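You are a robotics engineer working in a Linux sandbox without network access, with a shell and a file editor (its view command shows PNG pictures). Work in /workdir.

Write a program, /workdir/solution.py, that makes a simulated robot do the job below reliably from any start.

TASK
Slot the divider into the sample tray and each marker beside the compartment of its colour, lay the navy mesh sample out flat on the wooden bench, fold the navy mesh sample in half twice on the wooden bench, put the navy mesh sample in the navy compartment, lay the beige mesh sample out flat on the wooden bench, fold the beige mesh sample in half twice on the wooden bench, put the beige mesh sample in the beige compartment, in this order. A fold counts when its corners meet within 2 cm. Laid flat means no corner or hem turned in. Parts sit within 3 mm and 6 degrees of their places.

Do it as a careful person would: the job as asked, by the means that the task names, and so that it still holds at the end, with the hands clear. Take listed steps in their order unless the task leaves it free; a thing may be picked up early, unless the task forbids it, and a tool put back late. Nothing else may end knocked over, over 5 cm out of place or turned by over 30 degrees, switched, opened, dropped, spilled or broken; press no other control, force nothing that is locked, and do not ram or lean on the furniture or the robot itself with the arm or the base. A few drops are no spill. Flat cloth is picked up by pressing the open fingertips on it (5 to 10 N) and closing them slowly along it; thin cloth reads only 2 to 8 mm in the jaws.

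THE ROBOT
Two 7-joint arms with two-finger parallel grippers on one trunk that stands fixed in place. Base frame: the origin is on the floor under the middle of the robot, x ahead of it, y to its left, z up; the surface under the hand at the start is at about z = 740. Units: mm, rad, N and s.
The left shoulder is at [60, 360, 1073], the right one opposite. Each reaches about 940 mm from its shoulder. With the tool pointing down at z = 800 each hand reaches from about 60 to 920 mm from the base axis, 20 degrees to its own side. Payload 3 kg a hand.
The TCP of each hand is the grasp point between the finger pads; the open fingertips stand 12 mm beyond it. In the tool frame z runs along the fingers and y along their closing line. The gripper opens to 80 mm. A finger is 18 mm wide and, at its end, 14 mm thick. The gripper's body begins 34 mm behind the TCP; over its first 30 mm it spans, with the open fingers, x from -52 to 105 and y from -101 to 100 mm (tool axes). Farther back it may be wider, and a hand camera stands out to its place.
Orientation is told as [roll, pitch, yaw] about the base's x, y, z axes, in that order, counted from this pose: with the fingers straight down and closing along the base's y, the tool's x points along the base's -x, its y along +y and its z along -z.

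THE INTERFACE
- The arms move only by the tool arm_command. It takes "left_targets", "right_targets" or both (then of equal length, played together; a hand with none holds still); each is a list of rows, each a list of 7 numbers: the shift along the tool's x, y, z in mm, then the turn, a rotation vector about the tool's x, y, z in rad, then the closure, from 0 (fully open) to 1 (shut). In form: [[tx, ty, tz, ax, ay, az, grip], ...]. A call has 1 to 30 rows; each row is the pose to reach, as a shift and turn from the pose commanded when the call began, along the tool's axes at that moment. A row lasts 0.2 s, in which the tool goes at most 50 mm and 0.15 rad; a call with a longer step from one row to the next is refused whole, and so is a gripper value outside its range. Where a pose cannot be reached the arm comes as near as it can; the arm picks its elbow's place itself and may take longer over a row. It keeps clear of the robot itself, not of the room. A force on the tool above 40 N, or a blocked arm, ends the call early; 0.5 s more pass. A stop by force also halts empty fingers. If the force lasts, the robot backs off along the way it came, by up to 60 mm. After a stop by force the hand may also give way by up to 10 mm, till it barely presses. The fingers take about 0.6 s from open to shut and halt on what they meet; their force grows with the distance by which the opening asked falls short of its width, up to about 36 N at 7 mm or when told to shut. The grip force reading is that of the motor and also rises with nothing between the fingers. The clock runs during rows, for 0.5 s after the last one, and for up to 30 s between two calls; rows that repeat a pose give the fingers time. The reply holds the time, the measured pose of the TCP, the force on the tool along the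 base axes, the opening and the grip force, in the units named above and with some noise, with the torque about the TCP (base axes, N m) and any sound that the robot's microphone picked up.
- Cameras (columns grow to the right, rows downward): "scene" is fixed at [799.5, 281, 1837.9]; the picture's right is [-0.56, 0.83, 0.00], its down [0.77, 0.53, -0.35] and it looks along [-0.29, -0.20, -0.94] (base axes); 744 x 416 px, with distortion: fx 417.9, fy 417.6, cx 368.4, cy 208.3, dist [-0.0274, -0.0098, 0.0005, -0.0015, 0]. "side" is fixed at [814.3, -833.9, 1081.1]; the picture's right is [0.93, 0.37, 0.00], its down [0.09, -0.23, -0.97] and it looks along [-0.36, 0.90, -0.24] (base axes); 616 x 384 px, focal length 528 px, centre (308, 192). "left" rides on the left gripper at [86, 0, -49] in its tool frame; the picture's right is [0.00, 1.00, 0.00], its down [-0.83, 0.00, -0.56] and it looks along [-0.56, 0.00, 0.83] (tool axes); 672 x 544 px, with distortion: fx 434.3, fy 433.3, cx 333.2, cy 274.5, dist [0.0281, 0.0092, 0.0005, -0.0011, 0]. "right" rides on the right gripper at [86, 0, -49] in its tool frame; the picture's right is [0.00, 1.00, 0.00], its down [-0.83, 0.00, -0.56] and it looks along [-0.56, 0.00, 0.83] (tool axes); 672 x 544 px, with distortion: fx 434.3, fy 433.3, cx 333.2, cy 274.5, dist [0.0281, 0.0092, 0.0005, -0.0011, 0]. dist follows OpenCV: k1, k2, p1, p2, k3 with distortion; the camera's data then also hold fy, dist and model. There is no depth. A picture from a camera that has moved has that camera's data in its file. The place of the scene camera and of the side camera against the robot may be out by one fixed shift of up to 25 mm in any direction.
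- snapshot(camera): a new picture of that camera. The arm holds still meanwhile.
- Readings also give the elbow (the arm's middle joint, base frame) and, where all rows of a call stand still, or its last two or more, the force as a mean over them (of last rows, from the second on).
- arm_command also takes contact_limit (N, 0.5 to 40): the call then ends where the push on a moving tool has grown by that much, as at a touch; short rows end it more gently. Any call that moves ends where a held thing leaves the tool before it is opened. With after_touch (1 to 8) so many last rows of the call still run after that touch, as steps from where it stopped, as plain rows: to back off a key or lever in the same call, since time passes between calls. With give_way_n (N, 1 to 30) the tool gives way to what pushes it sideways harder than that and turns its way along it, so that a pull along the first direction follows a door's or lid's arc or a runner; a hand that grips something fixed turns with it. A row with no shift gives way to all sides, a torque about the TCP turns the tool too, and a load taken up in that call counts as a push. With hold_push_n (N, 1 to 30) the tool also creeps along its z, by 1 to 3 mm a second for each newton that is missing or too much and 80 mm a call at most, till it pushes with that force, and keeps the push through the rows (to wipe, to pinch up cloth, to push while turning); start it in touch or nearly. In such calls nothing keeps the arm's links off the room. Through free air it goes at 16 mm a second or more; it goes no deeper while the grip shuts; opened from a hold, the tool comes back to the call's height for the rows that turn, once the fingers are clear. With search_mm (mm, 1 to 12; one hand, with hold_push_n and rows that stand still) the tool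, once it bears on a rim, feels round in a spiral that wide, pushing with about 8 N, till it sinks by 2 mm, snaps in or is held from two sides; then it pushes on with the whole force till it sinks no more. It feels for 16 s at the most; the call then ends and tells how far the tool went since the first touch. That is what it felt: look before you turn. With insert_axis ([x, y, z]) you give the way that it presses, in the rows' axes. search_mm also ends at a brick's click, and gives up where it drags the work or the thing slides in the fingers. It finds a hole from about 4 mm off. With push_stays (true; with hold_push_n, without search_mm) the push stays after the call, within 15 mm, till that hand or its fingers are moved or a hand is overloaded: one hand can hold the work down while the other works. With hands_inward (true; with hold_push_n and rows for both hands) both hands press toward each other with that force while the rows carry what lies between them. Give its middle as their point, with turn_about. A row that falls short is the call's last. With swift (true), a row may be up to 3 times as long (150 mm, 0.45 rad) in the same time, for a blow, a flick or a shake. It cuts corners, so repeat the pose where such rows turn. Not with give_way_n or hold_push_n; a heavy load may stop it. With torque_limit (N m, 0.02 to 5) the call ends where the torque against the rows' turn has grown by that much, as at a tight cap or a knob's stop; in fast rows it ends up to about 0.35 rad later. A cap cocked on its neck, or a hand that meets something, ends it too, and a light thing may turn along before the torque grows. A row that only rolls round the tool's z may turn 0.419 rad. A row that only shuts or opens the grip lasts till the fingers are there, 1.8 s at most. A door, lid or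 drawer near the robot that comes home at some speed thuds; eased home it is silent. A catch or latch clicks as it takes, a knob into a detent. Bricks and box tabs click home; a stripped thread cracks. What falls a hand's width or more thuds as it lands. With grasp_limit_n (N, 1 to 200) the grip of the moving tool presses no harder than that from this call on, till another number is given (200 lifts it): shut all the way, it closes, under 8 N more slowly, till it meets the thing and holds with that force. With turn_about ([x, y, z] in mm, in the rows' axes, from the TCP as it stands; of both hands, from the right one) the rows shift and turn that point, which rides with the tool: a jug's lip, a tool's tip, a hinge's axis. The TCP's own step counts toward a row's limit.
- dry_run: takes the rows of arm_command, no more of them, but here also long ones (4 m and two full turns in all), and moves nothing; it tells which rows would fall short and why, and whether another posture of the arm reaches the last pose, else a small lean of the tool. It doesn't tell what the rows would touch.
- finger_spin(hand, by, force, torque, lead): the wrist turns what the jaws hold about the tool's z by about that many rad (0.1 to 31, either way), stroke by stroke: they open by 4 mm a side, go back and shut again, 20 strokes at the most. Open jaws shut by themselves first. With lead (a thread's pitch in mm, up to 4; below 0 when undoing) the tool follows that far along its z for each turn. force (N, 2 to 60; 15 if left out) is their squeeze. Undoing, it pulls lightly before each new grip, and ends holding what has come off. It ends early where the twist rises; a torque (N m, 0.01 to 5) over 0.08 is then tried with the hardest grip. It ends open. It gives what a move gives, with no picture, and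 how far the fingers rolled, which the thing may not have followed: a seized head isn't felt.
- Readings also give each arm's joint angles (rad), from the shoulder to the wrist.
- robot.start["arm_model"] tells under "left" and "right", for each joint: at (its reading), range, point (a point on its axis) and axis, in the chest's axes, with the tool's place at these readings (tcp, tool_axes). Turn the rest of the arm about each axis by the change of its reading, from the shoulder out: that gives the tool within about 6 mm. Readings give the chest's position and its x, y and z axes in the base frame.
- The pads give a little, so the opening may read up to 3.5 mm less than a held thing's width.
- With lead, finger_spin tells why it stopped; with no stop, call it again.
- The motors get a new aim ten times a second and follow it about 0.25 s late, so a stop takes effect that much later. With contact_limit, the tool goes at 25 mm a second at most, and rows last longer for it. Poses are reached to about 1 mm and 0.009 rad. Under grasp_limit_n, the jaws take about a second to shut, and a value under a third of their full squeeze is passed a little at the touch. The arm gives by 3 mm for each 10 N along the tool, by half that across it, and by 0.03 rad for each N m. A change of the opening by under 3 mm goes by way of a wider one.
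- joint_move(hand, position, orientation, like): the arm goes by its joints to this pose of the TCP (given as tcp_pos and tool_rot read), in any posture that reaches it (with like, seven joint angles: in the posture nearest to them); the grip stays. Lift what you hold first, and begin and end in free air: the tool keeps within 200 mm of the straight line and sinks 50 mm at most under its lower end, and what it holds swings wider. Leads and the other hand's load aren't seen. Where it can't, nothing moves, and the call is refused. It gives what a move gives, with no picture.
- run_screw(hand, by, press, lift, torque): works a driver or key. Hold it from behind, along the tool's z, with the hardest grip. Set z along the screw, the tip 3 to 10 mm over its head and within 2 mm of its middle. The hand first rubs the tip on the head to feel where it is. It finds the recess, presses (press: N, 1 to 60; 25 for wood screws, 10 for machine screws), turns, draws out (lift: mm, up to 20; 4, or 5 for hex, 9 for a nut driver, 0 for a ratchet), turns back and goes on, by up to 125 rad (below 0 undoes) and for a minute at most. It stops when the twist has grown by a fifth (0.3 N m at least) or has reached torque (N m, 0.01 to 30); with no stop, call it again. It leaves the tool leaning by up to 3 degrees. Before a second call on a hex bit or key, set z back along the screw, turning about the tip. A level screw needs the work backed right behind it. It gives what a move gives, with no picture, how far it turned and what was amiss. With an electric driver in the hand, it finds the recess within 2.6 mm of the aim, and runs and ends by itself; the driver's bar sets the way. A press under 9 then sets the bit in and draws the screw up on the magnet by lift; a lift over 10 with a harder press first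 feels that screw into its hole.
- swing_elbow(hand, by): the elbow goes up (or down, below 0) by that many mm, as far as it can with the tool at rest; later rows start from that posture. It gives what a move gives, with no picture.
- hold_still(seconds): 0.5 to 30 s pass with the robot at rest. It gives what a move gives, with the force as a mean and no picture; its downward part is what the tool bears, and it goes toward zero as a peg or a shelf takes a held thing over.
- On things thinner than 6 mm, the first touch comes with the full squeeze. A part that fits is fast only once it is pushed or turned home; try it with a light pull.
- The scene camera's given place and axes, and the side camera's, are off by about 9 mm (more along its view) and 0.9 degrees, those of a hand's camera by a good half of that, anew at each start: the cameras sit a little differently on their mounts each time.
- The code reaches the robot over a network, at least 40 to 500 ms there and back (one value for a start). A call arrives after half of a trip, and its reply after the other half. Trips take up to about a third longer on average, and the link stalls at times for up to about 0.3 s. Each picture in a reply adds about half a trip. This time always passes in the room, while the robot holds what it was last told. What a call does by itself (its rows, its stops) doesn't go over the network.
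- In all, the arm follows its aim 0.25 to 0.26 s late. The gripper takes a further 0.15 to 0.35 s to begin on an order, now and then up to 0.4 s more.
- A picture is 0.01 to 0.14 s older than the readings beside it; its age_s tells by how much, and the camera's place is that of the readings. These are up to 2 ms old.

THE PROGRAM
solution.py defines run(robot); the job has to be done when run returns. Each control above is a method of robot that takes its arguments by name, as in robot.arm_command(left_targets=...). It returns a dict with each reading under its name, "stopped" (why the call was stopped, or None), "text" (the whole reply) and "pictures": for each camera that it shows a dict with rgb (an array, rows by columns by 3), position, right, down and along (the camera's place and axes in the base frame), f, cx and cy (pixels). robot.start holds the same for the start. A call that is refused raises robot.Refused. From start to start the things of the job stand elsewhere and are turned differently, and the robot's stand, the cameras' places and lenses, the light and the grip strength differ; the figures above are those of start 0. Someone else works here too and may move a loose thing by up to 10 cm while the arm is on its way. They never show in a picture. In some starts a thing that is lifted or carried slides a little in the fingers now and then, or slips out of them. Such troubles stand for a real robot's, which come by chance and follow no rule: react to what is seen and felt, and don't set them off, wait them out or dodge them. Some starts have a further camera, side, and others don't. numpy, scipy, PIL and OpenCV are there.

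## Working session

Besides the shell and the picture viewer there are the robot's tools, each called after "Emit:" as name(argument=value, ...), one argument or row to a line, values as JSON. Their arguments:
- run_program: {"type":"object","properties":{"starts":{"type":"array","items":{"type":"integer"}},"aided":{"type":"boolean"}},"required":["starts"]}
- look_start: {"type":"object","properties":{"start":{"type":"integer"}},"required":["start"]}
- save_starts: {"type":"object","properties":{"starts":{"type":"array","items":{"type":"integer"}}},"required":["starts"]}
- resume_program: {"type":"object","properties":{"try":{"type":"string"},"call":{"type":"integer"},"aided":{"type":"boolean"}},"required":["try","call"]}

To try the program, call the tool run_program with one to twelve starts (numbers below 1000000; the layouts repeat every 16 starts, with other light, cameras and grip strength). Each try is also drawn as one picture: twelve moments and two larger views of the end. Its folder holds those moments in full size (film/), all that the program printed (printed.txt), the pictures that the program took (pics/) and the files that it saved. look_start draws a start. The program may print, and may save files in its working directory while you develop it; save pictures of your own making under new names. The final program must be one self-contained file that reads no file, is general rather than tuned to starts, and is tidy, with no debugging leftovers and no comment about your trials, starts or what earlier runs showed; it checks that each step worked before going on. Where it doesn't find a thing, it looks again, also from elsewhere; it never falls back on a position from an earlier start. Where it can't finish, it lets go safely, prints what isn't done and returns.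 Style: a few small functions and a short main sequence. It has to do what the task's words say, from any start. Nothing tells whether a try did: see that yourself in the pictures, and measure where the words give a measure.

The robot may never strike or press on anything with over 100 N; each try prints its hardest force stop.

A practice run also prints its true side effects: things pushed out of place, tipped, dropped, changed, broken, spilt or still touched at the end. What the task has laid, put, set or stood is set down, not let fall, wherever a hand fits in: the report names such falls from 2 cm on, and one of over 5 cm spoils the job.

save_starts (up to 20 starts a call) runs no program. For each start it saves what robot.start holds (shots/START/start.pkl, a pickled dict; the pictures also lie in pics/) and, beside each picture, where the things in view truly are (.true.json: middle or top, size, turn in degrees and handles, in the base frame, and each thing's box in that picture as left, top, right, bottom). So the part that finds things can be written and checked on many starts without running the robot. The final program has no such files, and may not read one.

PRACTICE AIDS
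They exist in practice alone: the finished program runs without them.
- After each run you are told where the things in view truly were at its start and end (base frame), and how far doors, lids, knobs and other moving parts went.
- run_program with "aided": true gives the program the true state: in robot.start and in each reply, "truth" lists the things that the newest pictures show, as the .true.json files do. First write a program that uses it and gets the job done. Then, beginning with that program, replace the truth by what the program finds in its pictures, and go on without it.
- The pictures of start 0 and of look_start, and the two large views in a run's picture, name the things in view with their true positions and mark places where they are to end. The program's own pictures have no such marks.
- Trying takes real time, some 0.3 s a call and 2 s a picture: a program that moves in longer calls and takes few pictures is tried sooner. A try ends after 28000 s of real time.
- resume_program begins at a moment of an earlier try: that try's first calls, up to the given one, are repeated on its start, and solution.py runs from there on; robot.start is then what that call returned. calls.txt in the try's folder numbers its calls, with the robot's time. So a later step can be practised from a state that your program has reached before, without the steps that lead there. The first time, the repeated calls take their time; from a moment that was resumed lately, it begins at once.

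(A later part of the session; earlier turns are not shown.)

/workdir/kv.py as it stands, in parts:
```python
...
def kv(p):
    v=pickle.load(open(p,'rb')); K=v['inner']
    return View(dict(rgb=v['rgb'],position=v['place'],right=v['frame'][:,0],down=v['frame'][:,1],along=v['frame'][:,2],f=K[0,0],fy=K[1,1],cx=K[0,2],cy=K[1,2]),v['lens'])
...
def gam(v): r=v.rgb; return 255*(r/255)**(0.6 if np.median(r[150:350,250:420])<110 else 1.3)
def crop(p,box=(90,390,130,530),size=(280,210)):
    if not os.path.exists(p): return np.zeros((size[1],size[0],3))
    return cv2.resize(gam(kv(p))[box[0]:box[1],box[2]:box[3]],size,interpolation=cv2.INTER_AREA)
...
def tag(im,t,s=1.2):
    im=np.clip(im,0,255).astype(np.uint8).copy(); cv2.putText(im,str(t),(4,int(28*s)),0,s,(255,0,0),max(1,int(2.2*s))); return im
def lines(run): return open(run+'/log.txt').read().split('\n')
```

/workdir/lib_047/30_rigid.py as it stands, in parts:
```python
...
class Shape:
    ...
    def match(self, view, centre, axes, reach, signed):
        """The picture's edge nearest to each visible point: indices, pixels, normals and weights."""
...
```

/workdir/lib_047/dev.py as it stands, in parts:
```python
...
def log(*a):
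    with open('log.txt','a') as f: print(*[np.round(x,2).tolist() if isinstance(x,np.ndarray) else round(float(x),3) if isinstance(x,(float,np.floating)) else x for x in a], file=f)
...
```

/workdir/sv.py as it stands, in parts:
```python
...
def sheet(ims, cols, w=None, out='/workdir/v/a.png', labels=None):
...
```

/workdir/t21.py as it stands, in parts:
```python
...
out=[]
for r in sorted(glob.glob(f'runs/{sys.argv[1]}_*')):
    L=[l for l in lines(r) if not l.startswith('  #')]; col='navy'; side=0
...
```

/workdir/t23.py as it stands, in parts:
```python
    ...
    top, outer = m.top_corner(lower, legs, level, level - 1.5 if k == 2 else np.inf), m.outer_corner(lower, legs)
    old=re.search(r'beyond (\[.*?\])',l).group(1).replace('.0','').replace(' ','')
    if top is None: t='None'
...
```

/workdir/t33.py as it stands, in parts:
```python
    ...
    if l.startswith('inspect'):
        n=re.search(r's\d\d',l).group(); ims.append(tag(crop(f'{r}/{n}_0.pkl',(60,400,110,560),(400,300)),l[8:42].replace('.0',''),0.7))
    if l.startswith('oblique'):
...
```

Emit:
run_program(
  starts=[324,325,326,327,328,329,330,331,332,333,334,335],
)

```text
start 324: the program crashed; ended at 1715 s after 895 calls; force stops 0; side effects: sample beige is still touched; picture: runs/048_start324/film.png
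truly, at the start (base frame, mm): tray divider middle [813.0, 0.0, 767.0], turned -90.0 degrees; navy marker middle [742.0, -107.0, 770.0], turned -40.0 degrees; beige marker middle [674.0, 43.0, 761.0], turned 44.0 degrees; navy mesh sample middle [456.0, 357.0, 756.0]; wooden bench top [723.0, -210.0, 740.0], turned -90.0 degrees; navy compartment top [503.0, -319.0, 746.0], turned -90.0 degrees; beige mesh sample middle [779.0, 360.0, 756.0]; beige compartment top [703.0, -319.0, 746.0], turned -90.0 degrees; sample tray middle [603.0, -350.0, 755.0], turned -90.0 degrees
truly, at the end (base frame, mm): tray divider middle [598.0, -322.0, 764.0], turned -89.0 degrees; navy marker middle [501.0, -474.0, 777.0], turned -89.0 degrees; beige marker middle [701.0, -470.0, 777.0], turned 91.0 degrees; navy mesh sample middle [494.0, -322.0, 758.0]; wooden bench top [723.0, -210.0, 740.0], turned -90.0 degrees; navy compartment top [499.0, -324.0, 746.0], turned -89.0 degrees; beige mesh sample middle [517.0, 25.0, 754.0]; beige compartment top [698.0, -320.0, 746.0], turned -89.0 degrees; sample tray middle [599.0, -353.0, 755.0], turned -89.0 degrees; divider rest middle [783.0, 0.0, 749.0], turned -90.0 degrees
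truly, parts that move: light switch rocker turns from -7 (shut) to 7 (open) degrees: 7 at the start, 7 to 7 on the way, 7 at the end
dev time limit

start 325: the program crashed; ended at 1382 s after 748 calls; force stops 0; side effects: sample navy is still touched; sample beige is still touched; picture: runs/048_start325/film.png
truly, at the start (base frame, mm): tray divider middle [758.0, -1.0, 767.0], turned -94.0 degrees; navy marker middle [673.0, -81.0, 770.0], turned -8.0 degrees; beige marker middle [709.0, 123.0, 770.0], turned -82.0 degrees; navy mesh sample middle [406.0, 357.0, 756.0]; wooden bench top [673.0, -210.0, 740.0], turned -90.0 degrees; navy compartment top [453.0, -319.0, 746.0], turned -90.0 degrees; beige mesh sample middle [724.0, 351.0, 756.0]; beige compartment top [653.0, -319.0, 746.0], turned -90.0 degrees; divider rest middle [728.0, 1.0, 749.0], turned -94.0 degrees; sample tray middle [553.0, -350.0, 755.0], turned -90.0 degrees
truly, at the end (base frame, mm): tray divider middle [551.0, -317.0, 764.0], turned -90.0 degrees; navy marker middle [450.0, -467.0, 777.0], turned -90.0 degrees; beige marker middle [649.0, -467.0, 777.0], turned -90.0 degrees; navy mesh sample middle [575.0, 112.0, 751.0]; wooden bench top [673.0, -210.0, 740.0], turned -90.0 degrees; navy compartment top [451.0, -316.0, 746.0], turned -90.0 degrees; beige mesh sample middle [724.0, 351.0, 756.0]; beige compartment top [651.0, -317.0, 746.0], turned -90.0 degrees; divider rest middle [730.0, 1.0, 749.0], turned -94.0 degrees; sample tray middle [550.0, -347.0, 755.0], turned -90.0 degrees
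dev time limit

start 326: the program crashed; ended at 1454 s after 795 calls; force stops 0; side effects: none; picture: runs/048_start326/film.png
truly, at the start (base frame, mm): tray divider middle [763.0, -200.0, 767.0], turned -90.0 degrees; navy marker middle [624.0, -290.0, 761.0], turned 51.0 degrees; beige marker middle [718.0, -128.0, 770.0], turned 152.0 degrees; navy mesh sample middle [406.0, 156.0, 756.0]; wooden bench top [673.0, -410.0, 740.0], turned -90.0 degrees; navy compartment top [453.0, -519.0, 746.0], turned -90.0 degrees; beige mesh sample middle [755.0, 159.0, 756.0]; beige compartment top [653.0, -519.0, 746.0], turned -90.0 degrees; sample tray middle [553.0, -550.0, 755.0], turned -90.0 degrees; divider rest middle [733.0, -200.0, 749.0], turned -90.0 degrees
truly, at the end (base frame, mm): tray divider middle [549.0, -519.0, 764.0], turned -90.0 degrees; navy marker middle [448.0, -669.0, 777.0], turned 90.0 degrees; beige marker middle [648.0, -669.0, 777.0], turned 90.0 degrees; navy mesh sample middle [555.0, -169.0, 747.0]; wooden bench top [673.0, -410.0, 740.0], turned -90.0 degrees; navy compartment top [449.0, -518.0, 746.0], turned -90.0 degrees; beige mesh sample middle [755.0, 159.0, 756.0]; beige compartment top [649.0, -519.0, 746.0], turned -90.0 degrees; divider rest middle [733.0, -200.0, 749.0], turned -90.0 degrees; sample tray middle [549.0, -549.0, 755.0], turned -90.0 degrees
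dev time limit

start 327: the program crashed; ended at 1684 s after 872 calls; force stops 0; side effects: sample beige is still touched; picture: runs/048_start327/film.png
truly, at the start (base frame, mm): tray divider middle [813.0, -50.0, 767.0], turned -90.0 degrees; navy marker middle [665.0, -65.0, 761.0], turned -81.0 degrees; beige marker middle [718.0, 60.0, 767.0], turned 13.0 degrees; navy mesh sample middle [456.0, 307.0, 756.0]; wooden bench top [723.0, -260.0, 740.0], turned -90.0 degrees; navy compartment top [503.0, -369.0, 746.0], turned -90.0 degrees; beige mesh sample middle [761.0, 333.0, 756.0]; beige compartment top [703.0, -369.0, 746.0], turned -90.0 degrees; sample tray middle [603.0, -400.0, 755.0], turned -90.0 degrees; divider rest middle [783.0, -50.0, 749.0], turned -90.0 degrees
truly, at the end (base frame, mm): tray divider middle [593.0, -359.0, 764.0], turned 90.0 degrees; navy marker middle [494.0, -511.0, 777.0], turned -89.0 degrees; beige marker middle [694.0, -509.0, 777.0], turned 90.0 degrees; navy mesh sample middle [487.0, -360.0, 758.0]; wooden bench top [723.0, -260.0, 740.0], turned -90.0 degrees; navy compartment top [493.0, -360.0, 746.0], turned -90.0 degrees; beige mesh sample middle [526.0, 54.0, 745.0]; beige compartment top [693.0, -358.0, 746.0], turned -90.0 degrees; divider rest middle [782.0, -50.0, 749.0], turned -90.0 degrees; sample tray middle [593.0, -390.0, 755.0], turned -90.0 degrees
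truly, parts that move: light switch rocker turns from -7 (shut) to 7 (open) degrees: 7 at the start, 7 to 7 on the way, 7 at the end
dev time limit

start 328: the program crashed; ended at 1694 s after 872 calls; force stops 0; side effects: sample navy is still touched; picture: runs/048_start328/film.png
truly, at the start (base frame, mm): tray divider middle [812.0, -66.0, 767.0], turned -91.0 degrees; navy marker middle [698.0, -178.0, 761.0], turned 83.0 degrees; beige marker middle [640.0, -13.0, 761.0], turned 62.0 degrees; navy mesh sample middle [456.0, 307.0, 756.0]; wooden bench top [723.0, -260.0, 740.0], turned -90.0 degrees; navy compartment top [503.0, -369.0, 746.0], turned -90.0 degrees; beige mesh sample middle [776.0, 334.0, 757.0]; beige compartment top [703.0, -369.0, 746.0], turned -90.0 degrees; sample tray middle [603.0, -400.0, 755.0], turned -90.0 degrees; divider rest middle [782.0, -65.0, 749.0], turned -91.0 degrees
truly, at the end (base frame, mm): tray divider middle [605.0, -343.0, 764.0], turned -91.0 degrees; navy marker middle [501.0, -490.0, 777.0], turned 89.0 degrees; beige marker middle [701.0, -495.0, 777.0], turned 89.0 degrees; navy mesh sample middle [520.0, 5.0, 754.0]; wooden bench top [723.0, -260.0, 740.0], turned -90.0 degrees; navy compartment top [505.0, -340.0, 746.0], turned -91.0 degrees; beige mesh sample middle [776.0, 334.0, 756.0]; beige compartment top [705.0, -345.0, 746.0], turned -91.0 degrees; sample tray middle [604.0, -373.0, 755.0], turned -91.0 degrees; divider rest middle [782.0, -65.0, 749.0], turned -91.0 degrees
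dev time limit

start 329: the program crashed; ended at 1660 s after 756 calls; force stops 0; side effects: sample navy is still touched; picture: runs/048_start329/film.png
truly, at the start (base frame, mm): tray divider middle [820.0, -67.0, 767.0], turned -92.0 degrees; navy marker middle [777.0, -89.0, 770.0], turned -153.0 degrees; beige marker middle [731.0, -18.0, 768.0], turned -178.0 degrees; navy mesh sample middle [456.0, 306.0, 756.0]; wooden bench top [723.0, -260.0, 740.0], turned -90.0 degrees; navy compartment top [503.0, -369.0, 746.0], turned -90.0 degrees; beige mesh sample middle [757.0, 314.0, 756.0]; beige compartment top [703.0, -369.0, 746.0], turned -90.0 degrees; sample tray middle [603.0, -400.0, 755.0], turned -90.0 degrees; divider rest middle [790.0, -65.0, 749.0], turned -92.0 degrees
truly, at the end (base frame, mm): tray divider middle [601.0, -369.0, 764.0], turned -90.0 degrees; navy marker middle [501.0, -520.0, 777.0], turned -90.0 degrees; beige marker middle [701.0, -519.0, 777.0], turned -90.0 degrees; navy mesh sample middle [488.0, -65.0, 748.0]; wooden bench top [723.0, -260.0, 740.0], turned -90.0 degrees; navy compartment top [501.0, -369.0, 746.0], turned -90.0 degrees; beige mesh sample middle [757.0, 314.0, 756.0]; beige compartment top [701.0, -368.0, 746.0], turned -90.0 degrees; sample tray middle [601.0, -400.0, 755.0], turned -90.0 degrees; divider rest middle [793.0, -66.0, 749.0], turned -92.0 degrees
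dev time limit

start 330: the program crashed; ended at 1693 s after 932 calls; force stops 1, the hardest at 40 N; side effects: sample beige is still touched; picture: runs/048_start330/film.png
truly, at the start (base frame, mm): tray divider middle [767.0, -9.0, 767.0], turned -92.0 degrees; navy marker middle [713.0, -119.0, 770.0], turned 28.0 degrees; beige marker middle [620.0, 33.0, 761.0], turned 4.0 degrees; navy mesh sample middle [406.0, 357.0, 756.0]; wooden bench top [673.0, -210.0, 740.0], turned -90.0 degrees; navy compartment top [453.0, -319.0, 746.0], turned -90.0 degrees; beige mesh sample middle [712.0, 360.0, 756.0]; beige compartment top [653.0, -319.0, 746.0], turned -90.0 degrees; sample tray middle [553.0, -350.0, 755.0], turned -90.0 degrees; divider rest middle [737.0, -8.0, 749.0], turned -92.0 degrees
truly, at the end (base frame, mm): tray divider middle [548.0, -317.0, 764.0], turned -90.0 degrees; navy marker middle [448.0, -468.0, 777.0], turned -90.0 degrees; beige marker middle [648.0, -468.0, 777.0], turned 90.0 degrees; navy mesh sample middle [441.0, -316.0, 759.0]; wooden bench top [673.0, -210.0, 740.0], turned -90.0 degrees; navy compartment top [448.0, -317.0, 746.0], turned -90.0 degrees; beige mesh sample middle [474.0, 19.0, 753.0]; beige compartment top [648.0, -317.0, 746.0], turned -90.0 degrees; sample tray middle [548.0, -348.0, 755.0], turned -90.0 degrees; divider rest middle [737.0, -8.0, 749.0], turned -92.0 degrees
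dev time limit

start 331: the program crashed; ended at 1504 s after 870 calls; force stops 0; side effects: sample navy is still touched; picture: runs/048_start331/film.png
truly, at the start (base frame, mm): tray divider middle [813.0, -50.0, 767.0], turned -90.0 degrees; navy marker middle [714.0, -122.0, 766.0], turned 176.0 degrees; beige marker middle [673.0, -19.0, 761.0], turned -153.0 degrees; navy mesh sample middle [456.0, 306.0, 756.0]; wooden bench top [723.0, -260.0, 740.0], turned -90.0 degrees; navy compartment top [503.0, -369.0, 746.0], turned -90.0 degrees; beige mesh sample middle [777.0, 329.0, 756.0]; beige compartment top [703.0, -369.0, 746.0], turned -90.0 degrees; sample tray middle [603.0, -400.0, 755.0], turned -90.0 degrees; divider rest middle [783.0, -50.0, 749.0], turned -90.0 degrees
truly, at the end (base frame, mm): tray divider middle [601.0, -364.0, 764.0], turned 90.0 degrees; navy marker middle [501.0, -515.0, 777.0], turned 90.0 degrees; beige marker middle [700.0, -516.0, 777.0], turned -90.0 degrees; navy mesh sample middle [549.0, -6.0, 806.0]; wooden bench top [723.0, -260.0, 740.0], turned -90.0 degrees; navy compartment top [501.0, -364.0, 746.0], turned -90.0 degrees; beige mesh sample middle [777.0, 329.0, 756.0]; beige compartment top [701.0, -365.0, 746.0], turned -90.0 degrees; divider rest middle [783.0, -50.0, 749.0], turned -90.0 degrees
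dev time limit

start 332: the program crashed; ended at 1547 s after 852 calls; force stops 0; side effects: sample navy is still touched; picture: runs/048_start332/film.png
truly, at the start (base frame, mm): tray divider middle [865.0, -23.0, 767.0], turned -94.0 degrees; navy marker middle [814.0, -89.0, 770.0], turned 162.0 degrees; beige marker middle [769.0, 72.0, 765.0], turned 142.0 degrees; navy mesh sample middle [506.0, 357.0, 756.0]; wooden bench top [773.0, -210.0, 740.0], turned -90.0 degrees; navy compartment top [553.0, -319.0, 746.0], turned -90.0 degrees; beige mesh sample middle [851.0, 387.0, 756.0]; beige compartment top [753.0, -319.0, 746.0], turned -90.0 degrees; sample tray middle [653.0, -350.0, 755.0], turned -90.0 degrees; divider rest middle [835.0, -21.0, 749.0], turned -94.0 degrees
truly, at the end (base frame, mm): tray divider middle [653.0, -328.0, 764.0], turned -91.0 degrees; navy marker middle [551.0, -477.0, 777.0], turned 90.0 degrees; beige marker middle [752.0, -479.0, 777.0], turned -90.0 degrees; navy mesh sample middle [577.0, 76.0, 749.0]; wooden bench top [773.0, -210.0, 740.0], turned -90.0 degrees; navy compartment top [553.0, -327.0, 746.0], turned -91.0 degrees; beige mesh sample middle [851.0, 387.0, 756.0]; beige compartment top [753.0, -329.0, 746.0], turned -91.0 degrees; divider rest middle [846.0, -20.0, 749.0], turned -97.0 degrees; sample tray middle [653.0, -359.0, 755.0], turned -91.0 degrees
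dev time limit

start 333: the program crashed; ended at 1611 s after 916 calls; force stops 0; side effects: sample navy is still touched; picture: runs/048_start333/film.png
truly, at the start (base frame, mm): tray divider middle [820.0, -67.0, 767.0], turned -91.0 degrees; navy marker middle [730.0, -165.0, 768.0], turned 20.0 degrees; beige marker middle [656.0, 20.0, 761.0], turned 140.0 degrees; navy mesh sample middle [456.0, 307.0, 756.0]; wooden bench top [723.0, -260.0, 740.0], turned -90.0 degrees; navy compartment top [503.0, -369.0, 746.0], turned -90.0 degrees; beige mesh sample middle [774.0, 330.0, 756.0]; beige compartment top [703.0, -369.0, 746.0], turned -90.0 degrees; sample tray middle [603.0, -400.0, 755.0], turned -90.0 degrees; divider rest middle [790.0, -66.0, 749.0], turned -91.0 degrees
truly, at the end (base frame, mm): tray divider middle [594.0, -359.0, 764.0], turned -90.0 degrees; navy marker middle [493.0, -509.0, 777.0], turned 90.0 degrees; beige marker middle [693.0, -510.0, 777.0], turned 90.0 degrees; navy mesh sample middle [525.0, 61.0, 745.0]; wooden bench top [723.0, -260.0, 740.0], turned -90.0 degrees; navy compartment top [494.0, -358.0, 746.0], turned -90.0 degrees; beige mesh sample middle [774.0, 330.0, 756.0]; beige compartment top [694.0, -360.0, 746.0], turned -90.0 degrees; divider rest middle [790.0, -66.0, 749.0], turned -91.0 degrees
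dev time limit

start 334: the program crashed; ended at 1800 s after 934 calls; force stops 0; side effects: sample beige is still touched; picture: runs/048_start334/film.png
truly, at the start (base frame, mm): tray divider middle [813.0, -50.0, 767.0], turned -90.0 degrees; navy marker middle [682.0, -184.0, 761.0], turned 118.0 degrees; beige marker middle [674.0, -34.0, 761.0], turned -106.0 degrees; navy mesh sample middle [456.0, 306.0, 756.0]; wooden bench top [723.0, -260.0, 740.0], turned -90.0 degrees; navy compartment top [503.0, -369.0, 746.0], turned -90.0 degrees; beige mesh sample middle [767.0, 289.0, 756.0]; beige compartment top [703.0, -369.0, 746.0], turned -90.0 degrees; sample tray middle [603.0, -400.0, 755.0], turned -90.0 degrees; divider rest middle [783.0, -50.0, 749.0], turned -90.0 degrees
truly, at the end (base frame, mm): tray divider middle [603.0, -344.0, 764.0], turned 89.0 degrees; navy marker middle [502.0, -494.0, 777.0], turned -90.0 degrees; beige marker middle [701.0, -496.0, 777.0], turned -91.0 degrees; navy mesh sample middle [499.0, -340.0, 757.0]; wooden bench top [723.0, -260.0, 740.0], turned -90.0 degrees; navy compartment top [504.0, -343.0, 746.0], turned -91.0 degrees; beige mesh sample middle [730.0, -4.0, 962.0]; beige compartment top [704.0, -346.0, 746.0], turned -91.0 degrees; divider rest middle [784.0, -50.0, 749.0], turned -90.0 degrees; sample tray middle [603.0, -376.0, 755.0], turned -91.0 degrees
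truly, parts that move: light switch rocker turns from -7 (shut) to 7 (open) degrees: 7 at the start, 7 to 7 on the way, 7 at the end
dev time limit

start 335: the program crashed; ended at 1584 s after 856 calls; force stops 0; side effects: none; picture: runs/048_start335/film.png
truly, at the start (base frame, mm): tray divider middle [821.0, -84.0, 767.0], turned -101.0 degrees; navy marker middle [765.0, -92.0, 770.0], turned 102.0 degrees; beige marker middle [747.0, 95.0, 761.0], turned -148.0 degrees; navy mesh sample middle [456.0, 306.0, 756.0]; wooden bench top [723.0, -260.0, 740.0], turned -90.0 degrees; navy compartment top [503.0, -369.0, 746.0], turned -90.0 degrees; beige mesh sample middle [791.0, 328.0, 756.0]; beige compartment top [703.0, -369.0, 746.0], turned -90.0 degrees; sample tray middle [603.0, -400.0, 755.0], turned -90.0 degrees; divider rest middle [792.0, -78.0, 749.0], turned -101.0 degrees
truly, at the end (base frame, mm): tray divider middle [599.0, -368.0, 764.0], turned -90.0 degrees; navy marker middle [498.0, -518.0, 777.0], turned 90.0 degrees; beige marker middle [698.0, -519.0, 777.0], turned -90.0 degrees; navy mesh sample middle [592.0, -4.0, 750.0]; wooden bench top [723.0, -260.0, 740.0], turned -90.0 degrees; navy compartment top [499.0, -367.0, 746.0], turned -90.0 degrees; beige mesh sample middle [791.0, 328.0, 756.0]; beige compartment top [699.0, -368.0, 746.0], turned -90.0 degrees; divider rest middle [792.0, -78.0, 749.0], turned -101.0 degrees; sample tray middle [599.0, -399.0, 755.0], turned -90.0 degrees
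dev time limit
```

```bash
cd /workdir; for d in runs/048_*; do echo "== $(basename $d)"; python3 - $d <<'E'
import sys,re
L=open(sys.argv[1]+'/log.txt').read().split('\n'); out=[]
for l in L:
    w=l.split()
    if l.startswith('RIGID'): out.append('R%.0f'%float(w[1]))
    elif l.startswith('lay '): out.append(w[1]+('' if w[1]!='hem' else w[2]))
    elif l.startswith('pinched'): out.append(re.search(r'\[.*?\]',l).group().replace(' ',''))
    elif l.startswith('FLAT'): out.append('\n  FLAT-%s@%.0f'%(w[1],float(w[2])))
    elif l.startswith(('STRIP','STACK')): out.append(w[0]+('+' if w[1]=='True' else '-'))
    elif l.startswith('STOWED'): out.append('STOWED@%.0f\n '%float(w[2]))
    elif l.startswith(('SNAG','TROUBLE','CRASH')): out.append(l[:60])
    elif l.startswith('stowed'): out.append('stow')
print(' '.join(out))
E
done
```

```text
== 048_start324
R602 wide [5.6,4.1] thread [8.2,7.6] hem-1 [4.4,4.6] 
  FLAT-navy@1230 [4.6,4.0] STRIP- STACK- thread [5.0,5.0] hem-1 [4.2,4.0] 
  FLAT-navy@1774 [4.2,3.9] STRIP- STACK- thread [4.4,4.1] hem-1 [4.3,4.1] 
  FLAT-navy@2260 [4.3,4.5] STRIP- STACK- thread [0.0,4.1] thread [4.1,5.2] hem-1 [4.0,4.1] 
  FLAT-navy@2814 [4.1,3.9] STRIP- STACK- thread [4.3,5.2] hem-1 [4.4,4.2] hem1 [4.0,5.3] hem-1 [0.3,0.0] 
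  FLAT-navy@3474 [3.9,4.0] STRIP+ [8.9] STACK+ [16.8] stow STOWED@3913
  drag [4.1] hem-1 [4.0,4.1] hem-1 [4.2,4.4]
== 048_start325
R420 wide [4.8,5.2] thread [0.0,8.4] wide [7.9,8.5] wide [11.9,6.7] wide [12.8,4.6] drag [4.7] wide [4.1,2.5] 
  FLAT-navy@1707 [4.0,4.3] STRIP+ [8.9] STACK+ [9.5] drag [9.9] drag [8.8] drag [4.2] drag [0.0] drag [8.4] drag [3.8] wide [8.3,7.9] thread [0.1,12.5] wide [8.6,3.9] wide [0.1,7.5] wide [8.6,8.5] wide [8.7,9.0] drag [0.0] drag [7.8] drag [8.9] wide [11.1,6.1] wide
== 048_start326
R433 wide [5.2,4.9] thread [0.1,8.0] thread [3.8,4.3] drag [0.0] drag [2.3] drag [4.0] drag [7.8] drag [4.5] thread [4.8,4.6] drag [4.5] wide [8.6,6.5] wide [7.0,3.5] wide [0.0,4.6] wide [3.6,4.3] wide [10.8,4.2] hem-1 [4.1,6.0] hem1 [4.0,4.4] 
  FLAT-navy@2983 [4.2,4.2] STRIP+ [9.4] STACK- drag [9.2] drag [2.2] drag [6.8] thread [4.7,9.2] wide [4.5,0.0] thread [9.0,10.2] wide [6.5,3.4] thread [0.1,7.2] thread [0.2,6.6]
== 048_start327
R472 wide [5.0,4.5] thread [3.5,8.1] wide [4.3,6.7] 
  FLAT-navy@1069 [4.3,4.2] STRIP- STACK- thread [4.1,4.5] hem-1 [4.5,4.4] 
  FLAT-navy@1639 [4.4,4.4] STRIP+ [11.1] STACK+ [17.8] stow STOWED@2209
  drag [4.4] hem-1 [4.4,0.0] hem-1 [4.3,4.8] thread [7.1,4.7] 
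  FLAT-beige@2646 [4.5,4.3] STRIP- STACK- thread [3.5,5.1] hem-1 [4.3,4.4] 
  FLAT-beige@3116 [4.6,4.5] STRIP- STACK- thread [5.0,0.0] thread [4.3,4.6] hem-1 [4.3,4.6] 
  FLAT-beige@3592 [4.3,4.1] STRIP- STACK- thread [2.9,4.5] hem-1 [4.2,4.4] 
  FLAT-beige@4016 [4.5,4.4] STRIP- STACK- thread
== 048_start328
R846 wide [8.2,4.3] hem-1 [4.6,4.3] thread [4.3,4.1] hem-1 [4.2,4.2] 
  FLAT-navy@1565 [5.1,4.2] STRIP+ [4.5] STACK- thread [4.3,4.3] hem-1 [4.5,4.1] hem-1 [4.1,4.3] hem1 [4.3,4.5] hem-1 [4.4,3.8] thread [4.5,8.7] hem-1 [4.1,4.3] thread [4.6,4.4] 
  FLAT-navy@2848 [4.4,4.8] STRIP+ [6.6] [5.4] STACK- thread [4.0,7.1] wide [4.9,8.8] thread [4.3,6.9] 
  FLAT-navy@3635 [4.4,4.2] STRIP+ [6.0] STACK- thread [4.9,4.3] hem-1 [4.6,4.0] hem-1 [4.5,4.3]
== 048_start329
R491 wide [8.5,5.1] hem-1 [4.8,4.5] thread [4.4,4.5] hem-1 [4.7,4.6] 
  FLAT-navy@1231 [4.7,4.7] STRIP- STACK- thread [4.6,5.6] thread [4.7,3.9] hem-1 [4.7,5.1] 
  FLAT-navy@1988 [4.6,5.0] STRIP- STACK- thread [4.5,4.9] hem-1 [5.8,4.4] 
  FLAT-navy@2435 [5.5,4.6] STRIP+ [13.0] STACK+ [18.9] stow drag [11.7] drag [14.4] drag [15.7] drag [8.0] drag [11.8] drag [4.5] thread [7.5,10.0] thread [12.1,12.7] wide [4.4,2.0] wide [0.0,0.0]
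== 048_start330
R620 wide [8.5,6.4] hem-1 [4.2,3.8] hem-1 [4.1,4.0] hem-1 [4.5,4.1] 
  FLAT-navy@1352 [4.3,4.0] STRIP+ [8.3] STACK+ [8.8] [15.3] stow STOWED@2019
  drag [4.5] hem-1 [4.1,4.1] 
  FLAT-beige@2246 [3.8,4.3] STRIP+ [7.5] [9.4] STACK+ [11.4] [16.3] stow drag [7.9] drag [4.2] wide [6.1,4.2] thread [0.0,7.5] thread [0.0,8.6] thread [0.1,3.7] wide [6.4,4.4] hem-1 [4.2,4.4] 
  FLAT-beige@3794 [4.3,7.6] STRIP- STACK- thread [0.0,5.4] thread [4.9,5.0] hem-1 [4.1,4.5]
== 048_start331
R408 wide [4.9,4.6] thread [0.0,6.7] thread [0.0,10.1] wide [8.2,4.8] thread [5.3,4.7] hem-1 [4.2,5.5] 
  FLAT-navy@1411 [4.7,4.9] STRIP- STACK- thread [4.5,4.9] hem-1 [4.6,4.4] 
  FLAT-navy@1909 [4.8,4.5] STRIP+ [8.2] STACK+ [16.3] stow drag [6.2] drag [8.8] wide [7.7,8.5] wide [4.6,6.0] thread [4.5,4.5] wide [5.2,11.3] hem-1 [4.5,0.1] hem-1 [4.3,7.4] hem1 [4.5,4.4] 
  FLAT-navy@3522 [4.4,4.7] STRIP+ [11.4] STACK+ [15.2] stow drag [10.5] drag [12.9] drag [4.1]
== 048_start332
R393 wide [8.0,4.2] wide [8.3,3.9] hem-1 [7.8,3.7] thread [4.4,4.3] 
  FLAT-navy@1010 [4.5,4.4] STRIP- STACK- thread [4.5,4.6] hem-1 [4.1,4.4] 
  FLAT-navy@1515 [4.6,4.4] STRIP- STACK- thread [6.5,4.3] thread [3.8,4.1] wide [6.6,6.5] wide [4.4,0.1] thread [5.2,5.0] 
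  FLAT-navy@2441 [4.3,4.2] STRIP- STACK- thread [4.4,5.5] thread [2.8,4.4] thread [4.6,10.2] thread [4.1,4.6] 
  FLAT-navy@3148 [4.3,4.1] STRIP- STACK- thread [5.1,4.3] thread [3.6,4.1] wide [3.9,4.3] thread [7.8,0.0] wide [4.3,8.3] drag drag [0.2] drag [5.1] thread
== 048_start333
R503 wide [7.7,4.6] hem-1 [4.0,4.1] 
  FLAT-navy@780 [4.3,4.5] STRIP- STACK- thread [4.5,0.0] thread [4.6,4.3] hem-1 [4.5,4.5] 
  FLAT-navy@1436 [5.5,4.2] STRIP- STACK- thread [4.0,0.0] thread [4.5,4.2] hem-1 [4.5,4.6] hem-1 [4.7,4.6] hem-1 [4.7,4.3] hem-1 [4.5,5.4] hem-1 [6.4,5.3] hem-1 [4.2,4.4] hem-1 [4.3,4.4] hem-1 [4.2,4.4] hem-1 [4.5,4.2] hem-1 [4.6,5.3] hem1 [5.6,7.1] hem-1 [4.2,4.2] hem1 [4.3,7.1] thread [4.7,4.6] hem-1 [4.4,4.1] 
  FLAT-navy@3662 [4.6,4.4] STRIP- STACK- thread [4.9,4.8] hem-1 [4.3,4.5] 
  FLAT-navy@4054 [4.5,4.5] STRIP+
== 048_start334
R1427 wide [6.8,4.5] thread [0.1,4.2] thread [0.1,4.4] thread [0.0,4.4] wide wide [4.5,7.0] hem-1 [4.3,4.3] 
  FLAT-navy@2445 [4.7,4.3] STRIP+ [10.4] STACK+ [17.2] stow STOWED@2856
  drag [4.4] hem-1 [4.5,4.2] hem-1 [4.4,4.4] hem-1 [4.5,4.4] hem-1 [4.9,5.0] hem-1 [4.1,4.6] hem1 [4.6,4.3] hem-1 [4.3,7.0] hem1 [6.4,4.3] hem-1 [4.5,4.6] hem-1 [4.4,4.5] hem-1 [4.5,5.2]
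== 048_start335
R557 wide [5.1,4.2] wide [4.2,4.7] 
  FLAT-navy@958 [4.3,4.6] STRIP- STACK- thread [4.4,4.3] thread [4.2,5.1] 
  FLAT-navy@1538 [4.1,4.1] STRIP+ [8.6] STACK- wide [0.0,9.2] wide [0.0,9.1] drag [9.8] thread [0.1,4.6] thread [4.3,8.0] thread [2.6,5.7] drag [4.3] wide [2.6,4.8] 
  FLAT-navy@2827 [4.2,5.3] STRIP+ [8.9] STACK+ [13.9] [16.3] stow drag [10.0] drag [4.5] wide [0.0,4.4] wide [3.7,4.3] wide [3.4,4.2] wide [0.0,4.9] wide
```

```bash
cd /workdir; cat > sq.py <<'E'
import sys,re,glob
for d in sorted(glob.glob('runs/%s_*'%sys.argv[1])):
  L=open(d+'/log.txt').read().split('\n'); out=['==',d[-3:]]
  for l in L:
    w=l.split()
    if l.startswith('RIGID'): out.append('R%.0f'%float(w[1]))
    elif l.startswith('lay '): out.append(w[1][0]+('' if w[1]!='hem' else w[2]))
    elif l.startswith('pinched'): out[-1]+=re.search(r'\[.*?\]',l).group().replace(' ','')
    elif l.startswith('FLAT'): out.append('\n  FLAT-%s@%.0f'%(w[1],float(w[2])))
    elif l.startswith(('STRIP','STACK')): out.append(w[0]+('+' if w[1]=='True' else '-'))
    elif l.startswith('STOWED'): out.append('STOWED@%.0f\n '%float(w[2]))
    elif l.startswith(('SNAG','TROUBLE','CRASH','DONE')): out.append(l[:60])
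    elif l.startswith('stowed'): out.append('stow')
  print(' '.join(out))
E
for d in runs/048_*; do python3 - $d <<'E'
import sys,re
L=open(sys.argv[1]+'/log.txt').read().split('\n'); on=False; o=''
for l in L:
    if l.startswith('FLAT'): on=True; o=sys.argv[1][-3:]
    if on and l.startswith('inspect'): o+=' | '+l[8:].replace('.0','').replace(', ',',').replace('beyond ','').split(' turn')[0][:52]
    if on and l.startswith('below') and '[]' in l: o+=' | '+l
    if l.startswith('STRIP'): on=False; print(o,l[6])
E
done
```

```text
324 | none 2 s05 None [467.89,298.95,747.2] | 2 s06 [3,5] exp [-0,6] hump 6 z 7 7 F
324 | 2 s10 [2,13] exp [-3,11] hump 9 z 7 7 | 2 s11 [1,22] exp [1,23] hump 23 z 27 7 F
324 | none 2 s15 None [458.48,294.18,747.2] | 2 s16 [6,4] exp [4,3] hump 3 z 9 8 F
324 | 2 s21 [1,-0] exp [-2,-1] hump 11 z 4 6 | 2 s22 [3,15] exp [3,15] hump 20 z 20 7 F
324 | 2 s28 [2,11] exp [-1,11] hump 9 z 8 5 | 2 s29 [3,4] exp [1,3] hump 9 z 9 6 T
325 | 2 s09 [2,15] exp [-2,14] hump 7 z 6 5 | 2 s10 [5,5] exp [2,6] hump 5 z 9 8 T
326 | 2 s21 [2,15] exp [-4,14] hump 11 z 6 6 | 2 s22 [6,3] exp [3,2] hump 6 z 9 7 T
327 | 2 s05 [3,10] exp [-4,9] hump 8 z 8 7 | 2 s06 [1,12] exp [2,12] hump 20 z 21 7 F
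327 | 2 s10 [2,11] exp [-1,11] hump 11 z 10 8 | 2 s11 [3,3] exp [4,3] hump 6 z 6 6 T
327 | 2 s21 [3,12] exp [-4,11] hump 8 z 9 7 | 2 s22 [2,24] exp [1,23] hump 26 z 30 8 F
327 | 2 s27 [3,10] exp [3,10] hump 12 z 8 6 | 2 s28 [4,4] exp [5,5] hump 5 z 7 7 F
327 | 2 s33 [2,13] exp [-2,13] hump 11 z 8 6 | 2 s34 [2,28] exp [1,28] hump 26 z 28 7 F
327 | none 2 s38 None [454.4,241.57,747.2] | 2 s39 [5,3] exp [7,3] hump 6 z 7 6 F
328 | 2 s06 [4,6] exp [1,5] hump 7 z 6 4 | 2 s07 [6,4] exp [6,4] hump 5 z 7 7 T
328 | 2 s18 [3,12] exp [-2,11] hump 8 z 8 7 | 2 s19 [5,3] exp [2,1] hump 6 z 10 8 T
328 | 2 s26 [2,10] exp [-4,9] hump 8 z 5 4 | 2 s27 [2,5] exp [3,4] hump 7 z 9 7 T
329 | none 2 s06 None [465.71,2416,747.2] | 2 s07 [3,31] exp [4,31] hump 26 z 31 8 F
329 | 2 s12 [-6,13] exp [-9,13] hump 9 z 9 8 | 2 s13 [2,28] exp [3,29] hump 25 z 30 8 F
329 | 2 s17 [1,7] exp [1,6] hump 10 z 7 6 | 2 s18 [2,4] exp [3,4] hump 5 z 8 8 T
330 | 2 s06 [2,6] exp [1,8] hump 10 z 11 8 | 2 s07 [5,7] exp [4,7] hump 5 z 7 6 T
330 | 2 s16 [1,11] exp [-6,10] hump 9 z 10 8 | 2 s17 [3,5] exp [8,3] hump 6 z 7 6 T
330 | none 2 s33 None [438.82,287.75,747.2] | 2 s34 [1,-1] exp [-1,0] hump 29 z 6 8 F
331 | 2 s09 [3,10] exp [-0,10] hump 9 z 10 7 | 2 s10 [0,29] exp [-1,29] hump 23 z 27 7 F
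331 | 2 s14 [3,10] exp [1,10] hump 9 z 8 6 | 2 s15 [3,3] exp [3,3] hump 4 z 7 6 T
331 | 2 s31 [2,10] exp [-3,11] hump 6 z 7 7 | 2 s32 [3,4] exp [2,3] hump 6 z 8 8 T
332 | 2 s06 [-2,9] exp [-9,8] hump 8 z 7 6 | 2 s07 [-2,27] exp [-1,25] hump 26 z 30 7 F
332 | 2 s11 [-3,43] exp [-0,43] hump 28 z 35 7 | 2 s12 [2,4] exp [0,4] hump 6 z 8 7 F
332 | 2 s19 [-7,35] exp [-10,34] hump 27 z 26 7 | 2 s20 [3,3] exp [1,1] hump 5 z 8 7 F
332 | none 2 s27 None [5001,278.86,747.2] | 2 s28 [4,4] exp [4,2] hump 5 z 9 7 F
333 | none 2 s04 None [4442,243.48,747.2] | 2 s05 [3,4] exp [1,4] hump 5 z 9 8 F
333 | 2 s10 [-1,3] exp [1,3] hump 26 z 5 7 | 2 s11 [2,17] exp [2,17] hump 23 z 20 7 F
333 | 2 s30 [4,10] exp [1,10] hump 7 z 8 7 | 2 s31 [5,22] exp [4,23] hump 23 z 26 8 F
333 | 2 s35 [3,8] exp [2,7] hump 11 z 9 7 | 2 s36 [4,5] exp [4,5] hump 4 z 7 6 T
334 | 2 s09 [3,6] exp [1,7] hump 8 z 8 7 | 2 s10 [6,6] exp [5,6] hump 5 z 8 8 T
335 | 2 s04 [2,37] exp [-0,36] hump 30 z 33 8 | 2 s05 [5,3] exp [5,2] hump 5 z 8 8 F
335 | 2 s09 [3,12] exp [-6,12] hump 7 z 9 8 | 2 s10 [3,3] exp [1,3] hump 6 z 9 8 T
335 | 2 s21 [3,7] exp [-1,6] hump 6 z 8 8 | 2 s22 [2,4] exp [0,-1] hump 6 z 10 8 T
```

```bash
cd /workdir; cat > ci.py <<'E'
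# ci.py RUN regex cols w : raw close-ups of inspect scans
exec(open('kv.py').read()); import sys
ims=[]
for r in sorted(glob.glob(f'runs/{sys.argv[1]}_*')):
    for l in lines(r):
        if re.match(sys.argv[2],l):
            n=re.search(r's\d\d',l).group(); v=kv(f'{r}/{n}_0.pkl')
            b=re.search(r'beyond (\[.*?\])',l); b=b.group(1).replace('.0','').replace(' ','') if b else '-'
            ims.append(tag(cv2.resize(gam(v)[110:350,190:480],(290,240)),r[-3:]+n+b,0.8))
sheet(ims,int(sys.argv[3]),w=int(sys.argv[4])); print(len(ims))
E
python3 ci.py 048 "inspect (none )?2" 12 165
```

```text
79
```

View /workdir/v/a.png

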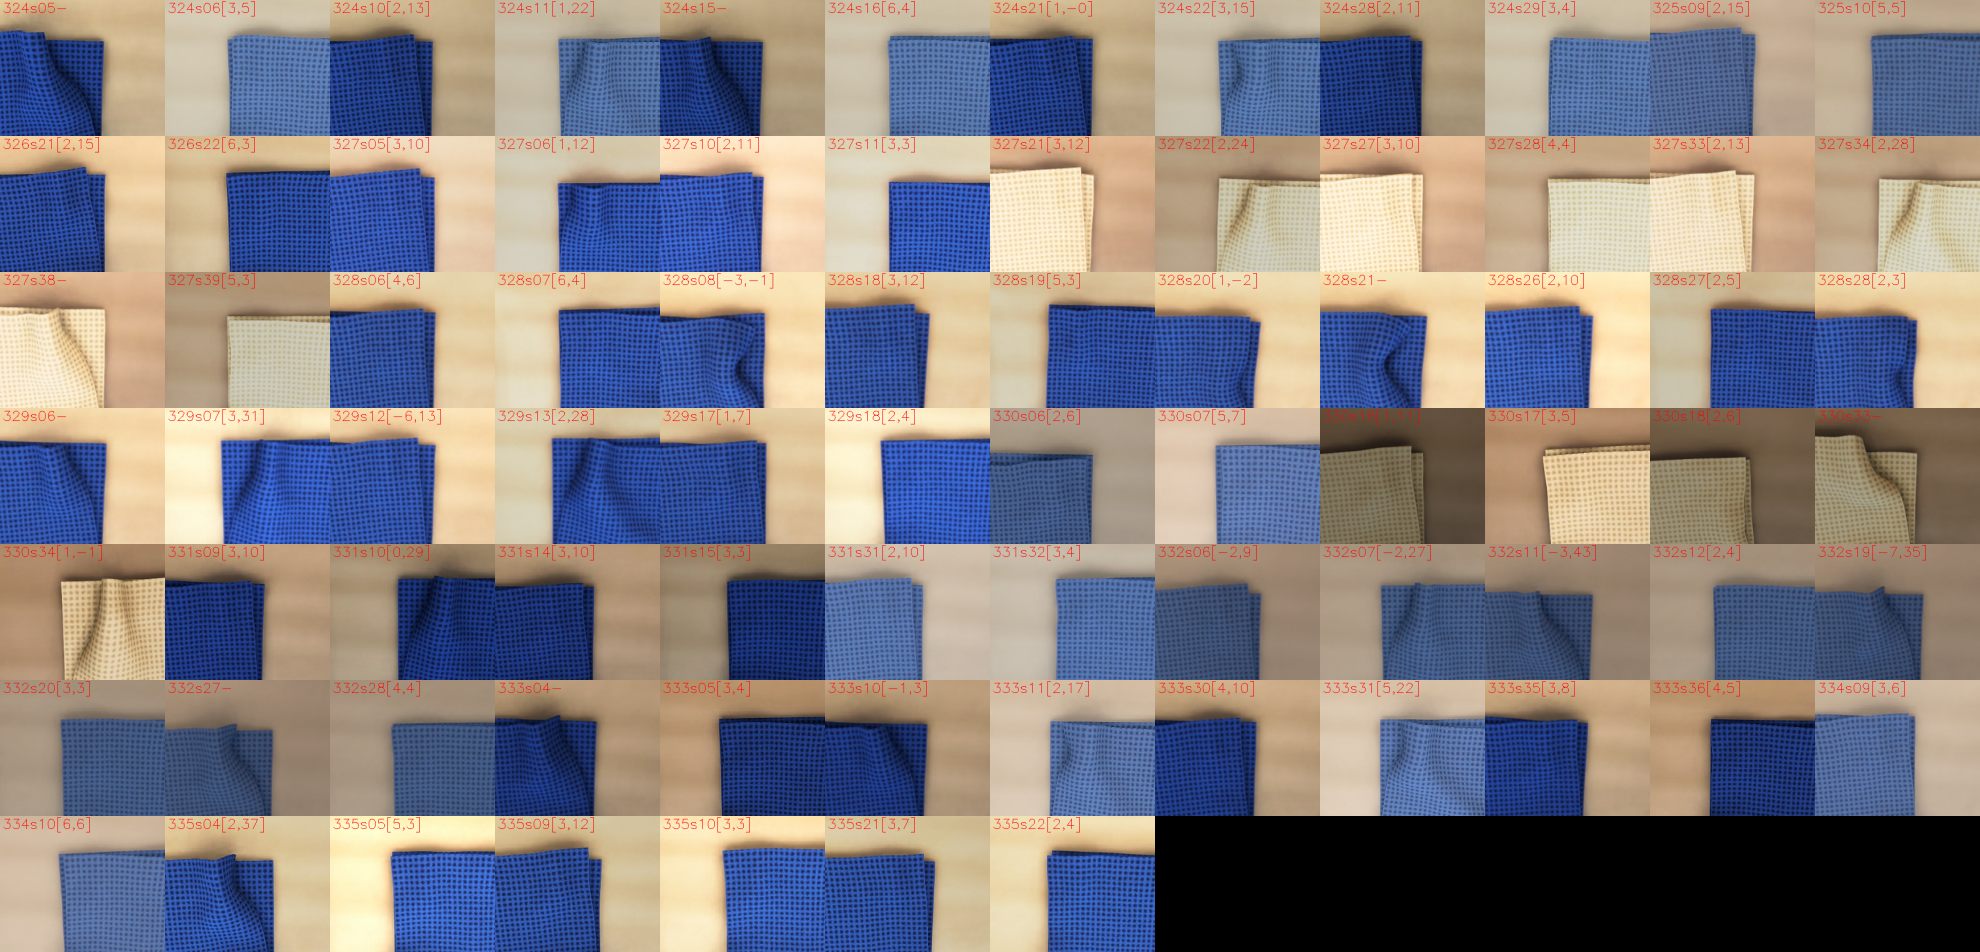

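```bash
cd /workdir; for d in runs/048_*; do python3 - $d <<'E'
import sys,re
L=open(sys.argv[1]+'/log.txt').read().split('\n'); on=False; o=''
for l in L:
    if l.startswith('STRIP True'): on=True; print(sys.argv[1][-3:])
    if l.startswith(('lay ','STOWED')): on=False
    if on and l.startswith(('inspect','fold2','stowed','pinched','obl')): print('   ',re.sub(r'(\d)\.\d+',r'\1',l).replace(', ',',').replace('beyond ','') if not l.startswith('pinched') else l.split('[[')[0])
E
done | tr '\n' '|' | sed 's/|   /|/g; s/|3/\n3/g; s/inspect //g; s/pinched //g; s/oblique /ob/g'
```

```text
324| [8.9] | 4 s30 [3,8] exp [-3,1] hump 3 z 16 15 turn -2| fold2 [-6,-5] sides [155,190] box [196,157]| ob1| [16.8] | 4 s33 [3,4] exp [8,1] hump 13 z 14 15 turn 5| stowed [81,95] [23,32,46] [5,-2] sides [153,187] box [193,158]| ob2
325| [8.9] | 4 s11 [5,6] exp [4,8] hump 2 z 14 12 turn 1| fold2 [-0,1] sides [150,189] box [189,153]| ob1| [9.5] | 4 s13 [8,19] exp [10,25] hump 16 z 17 15 turn 6
326| [9.4] | 4 s23 [39,31] exp [42,26] hump 21 z 32 11 turn 14| ob1
327| [11.1] | 4 s12 [6,8] exp [5,1] hump 3 z 15 14 turn 0| fold2 [-0,-6] sides [149,189] box [193,157]| ob1| [17.8] | 4 s15 [3,7] exp [5,5] hump 10 z 14 14 turn 2| stowed [79,95] [20,28,42] [1,-1] sides [151,188] box [191,157]| ob2
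328| [4.5] | 2 s08 [-3,-1] exp [-3,0] hump 17 z 5 7 turn 1
328| [6.6] | 2 s20 [1,-2] exp [3,-0] hump 9 z 5 6 turn -1| [5.4] | none 2 s21 None [461,270,747]
328| [6.0] | 2 s28 [2,3] exp [4,5] hump 13 z 6 5 turn 0
329| [13.0] | 4 s19 [6,6] exp [5,1] hump 3 z 15 14 turn 0| fold2 [-1,-5] sides [148,189] box [193,158]| ob1| [18.9] | 4 s22 [3,33] exp [7,43] hump 18 z 30 15 turn 0| stowed [86,97] [31,34,40] None sides None box [187,158]| ob2
330| [8.3] | 4 s08 [3,14] exp [2,4] hump 3 z 14 14 turn -1| fold2 [-1,-9] sides [149,195] box [195,157]| ob1| [8.8] | 4 s10 [3,6] exp [-1,26] hump 11 z 16 15 turn -2| [15.3] | 4 s12 [8,20] exp [21,8] hump 12 z 21 15 turn 12| stowed [97,102] [26,34,42] [15,-8] sides [157,181] box [191,160]| ob2
330| [7.5] | 2 s18 [2,6] exp [5,9] hump 8 z 9 8 turn 4| [9.4] | 4 s19 [1,10] exp [-4,5] hump 2 z 15 13 turn 0| fold2 [-5,-5] sides [146,196] box [196,157]| ob3| [11.4] | 4 s21 [0,6] exp [-1,27] hump 13 z 20 14 turn -1| [16.3] | 4 s23 [1,27] exp [1,40] hump 32 z 45 15 turn 0| stowed [89,93] [29,38,54] None sides None box [197,160]| ob4
331| [8.2] | 4 s16 [2,7] exp [0,-1] hump 3 z 15 13 turn -1| fold2 [-1,-8] sides [148,193] box [195,157]| ob1| [16.3] | 4 s19 [1,12] exp [2,19] hump 23 z 31 15 turn 2| stowed [83,101] [26,35,47] None sides None box [191,158]| ob2
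331| [11.4] | 4 s33 [5,10] exp [0,11] hump 3 z 15 13 turn 0| fold2 [-4,1] sides [151,191] box [189,153]| ob3| [15.2] | 4 s36 [2,13] exp [8,39] hump 19 z 22 15 turn 3| stowed [92,115] [30,36,52] None sides None box [195,173]| ob4
333
334| [10.4] | 4 s11 [6,7] exp [7,-1] hump 3 z 14 13 turn 2| fold2 [1,-8] sides [147,191] box [194,156]| ob1| [17.2] | 4 s14 [6,7] exp [4,8] hump 4 z 15 15 turn -1| stowed [78,96] [20,26,43] [-1,0] sides [153,192] box [190,159]| ob2
335| [8.6] | 4 s11 [22,23] exp [24,25] hump 22 z 15 13 turn 7| ob1
335| [8.9] | 4 s23 [6,12] exp [7,4] hump 4 z 14 13 turn 0| fold2 [1,-7] sides [149,193] box [193,153]| ob2| [13.9] | 4 s25 [2,5] exp [6,21] hump 5 z 14 15 turn 1| [16.3] | none 4 s27 None [418,-458,760]| stowed [83,108] [21,26,42] None sides None box [197,157]| ob3|
```

```bash
cd /workdir; cat > t36.py <<'E'
# obliques of a run
exec(open('kv.py').read()); import sys
ims=[]
for r in sorted(glob.glob(f'runs/{sys.argv[1]}_*')):
    for l in lines(r):
        if l.startswith('oblique'):
            n=int(l.split()[1]); ims.append(tag(crop(f'{r}/ob{n:02d}.pkl',(70,400,100,570),(376,264)),r[-3:]+' ob%d'%n,0.8))
sheet(ims,int(sys.argv[2]),w=int(sys.argv[3])); print(len(ims))
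E
python3 t36.py 048 6 320
```

```text
21
```

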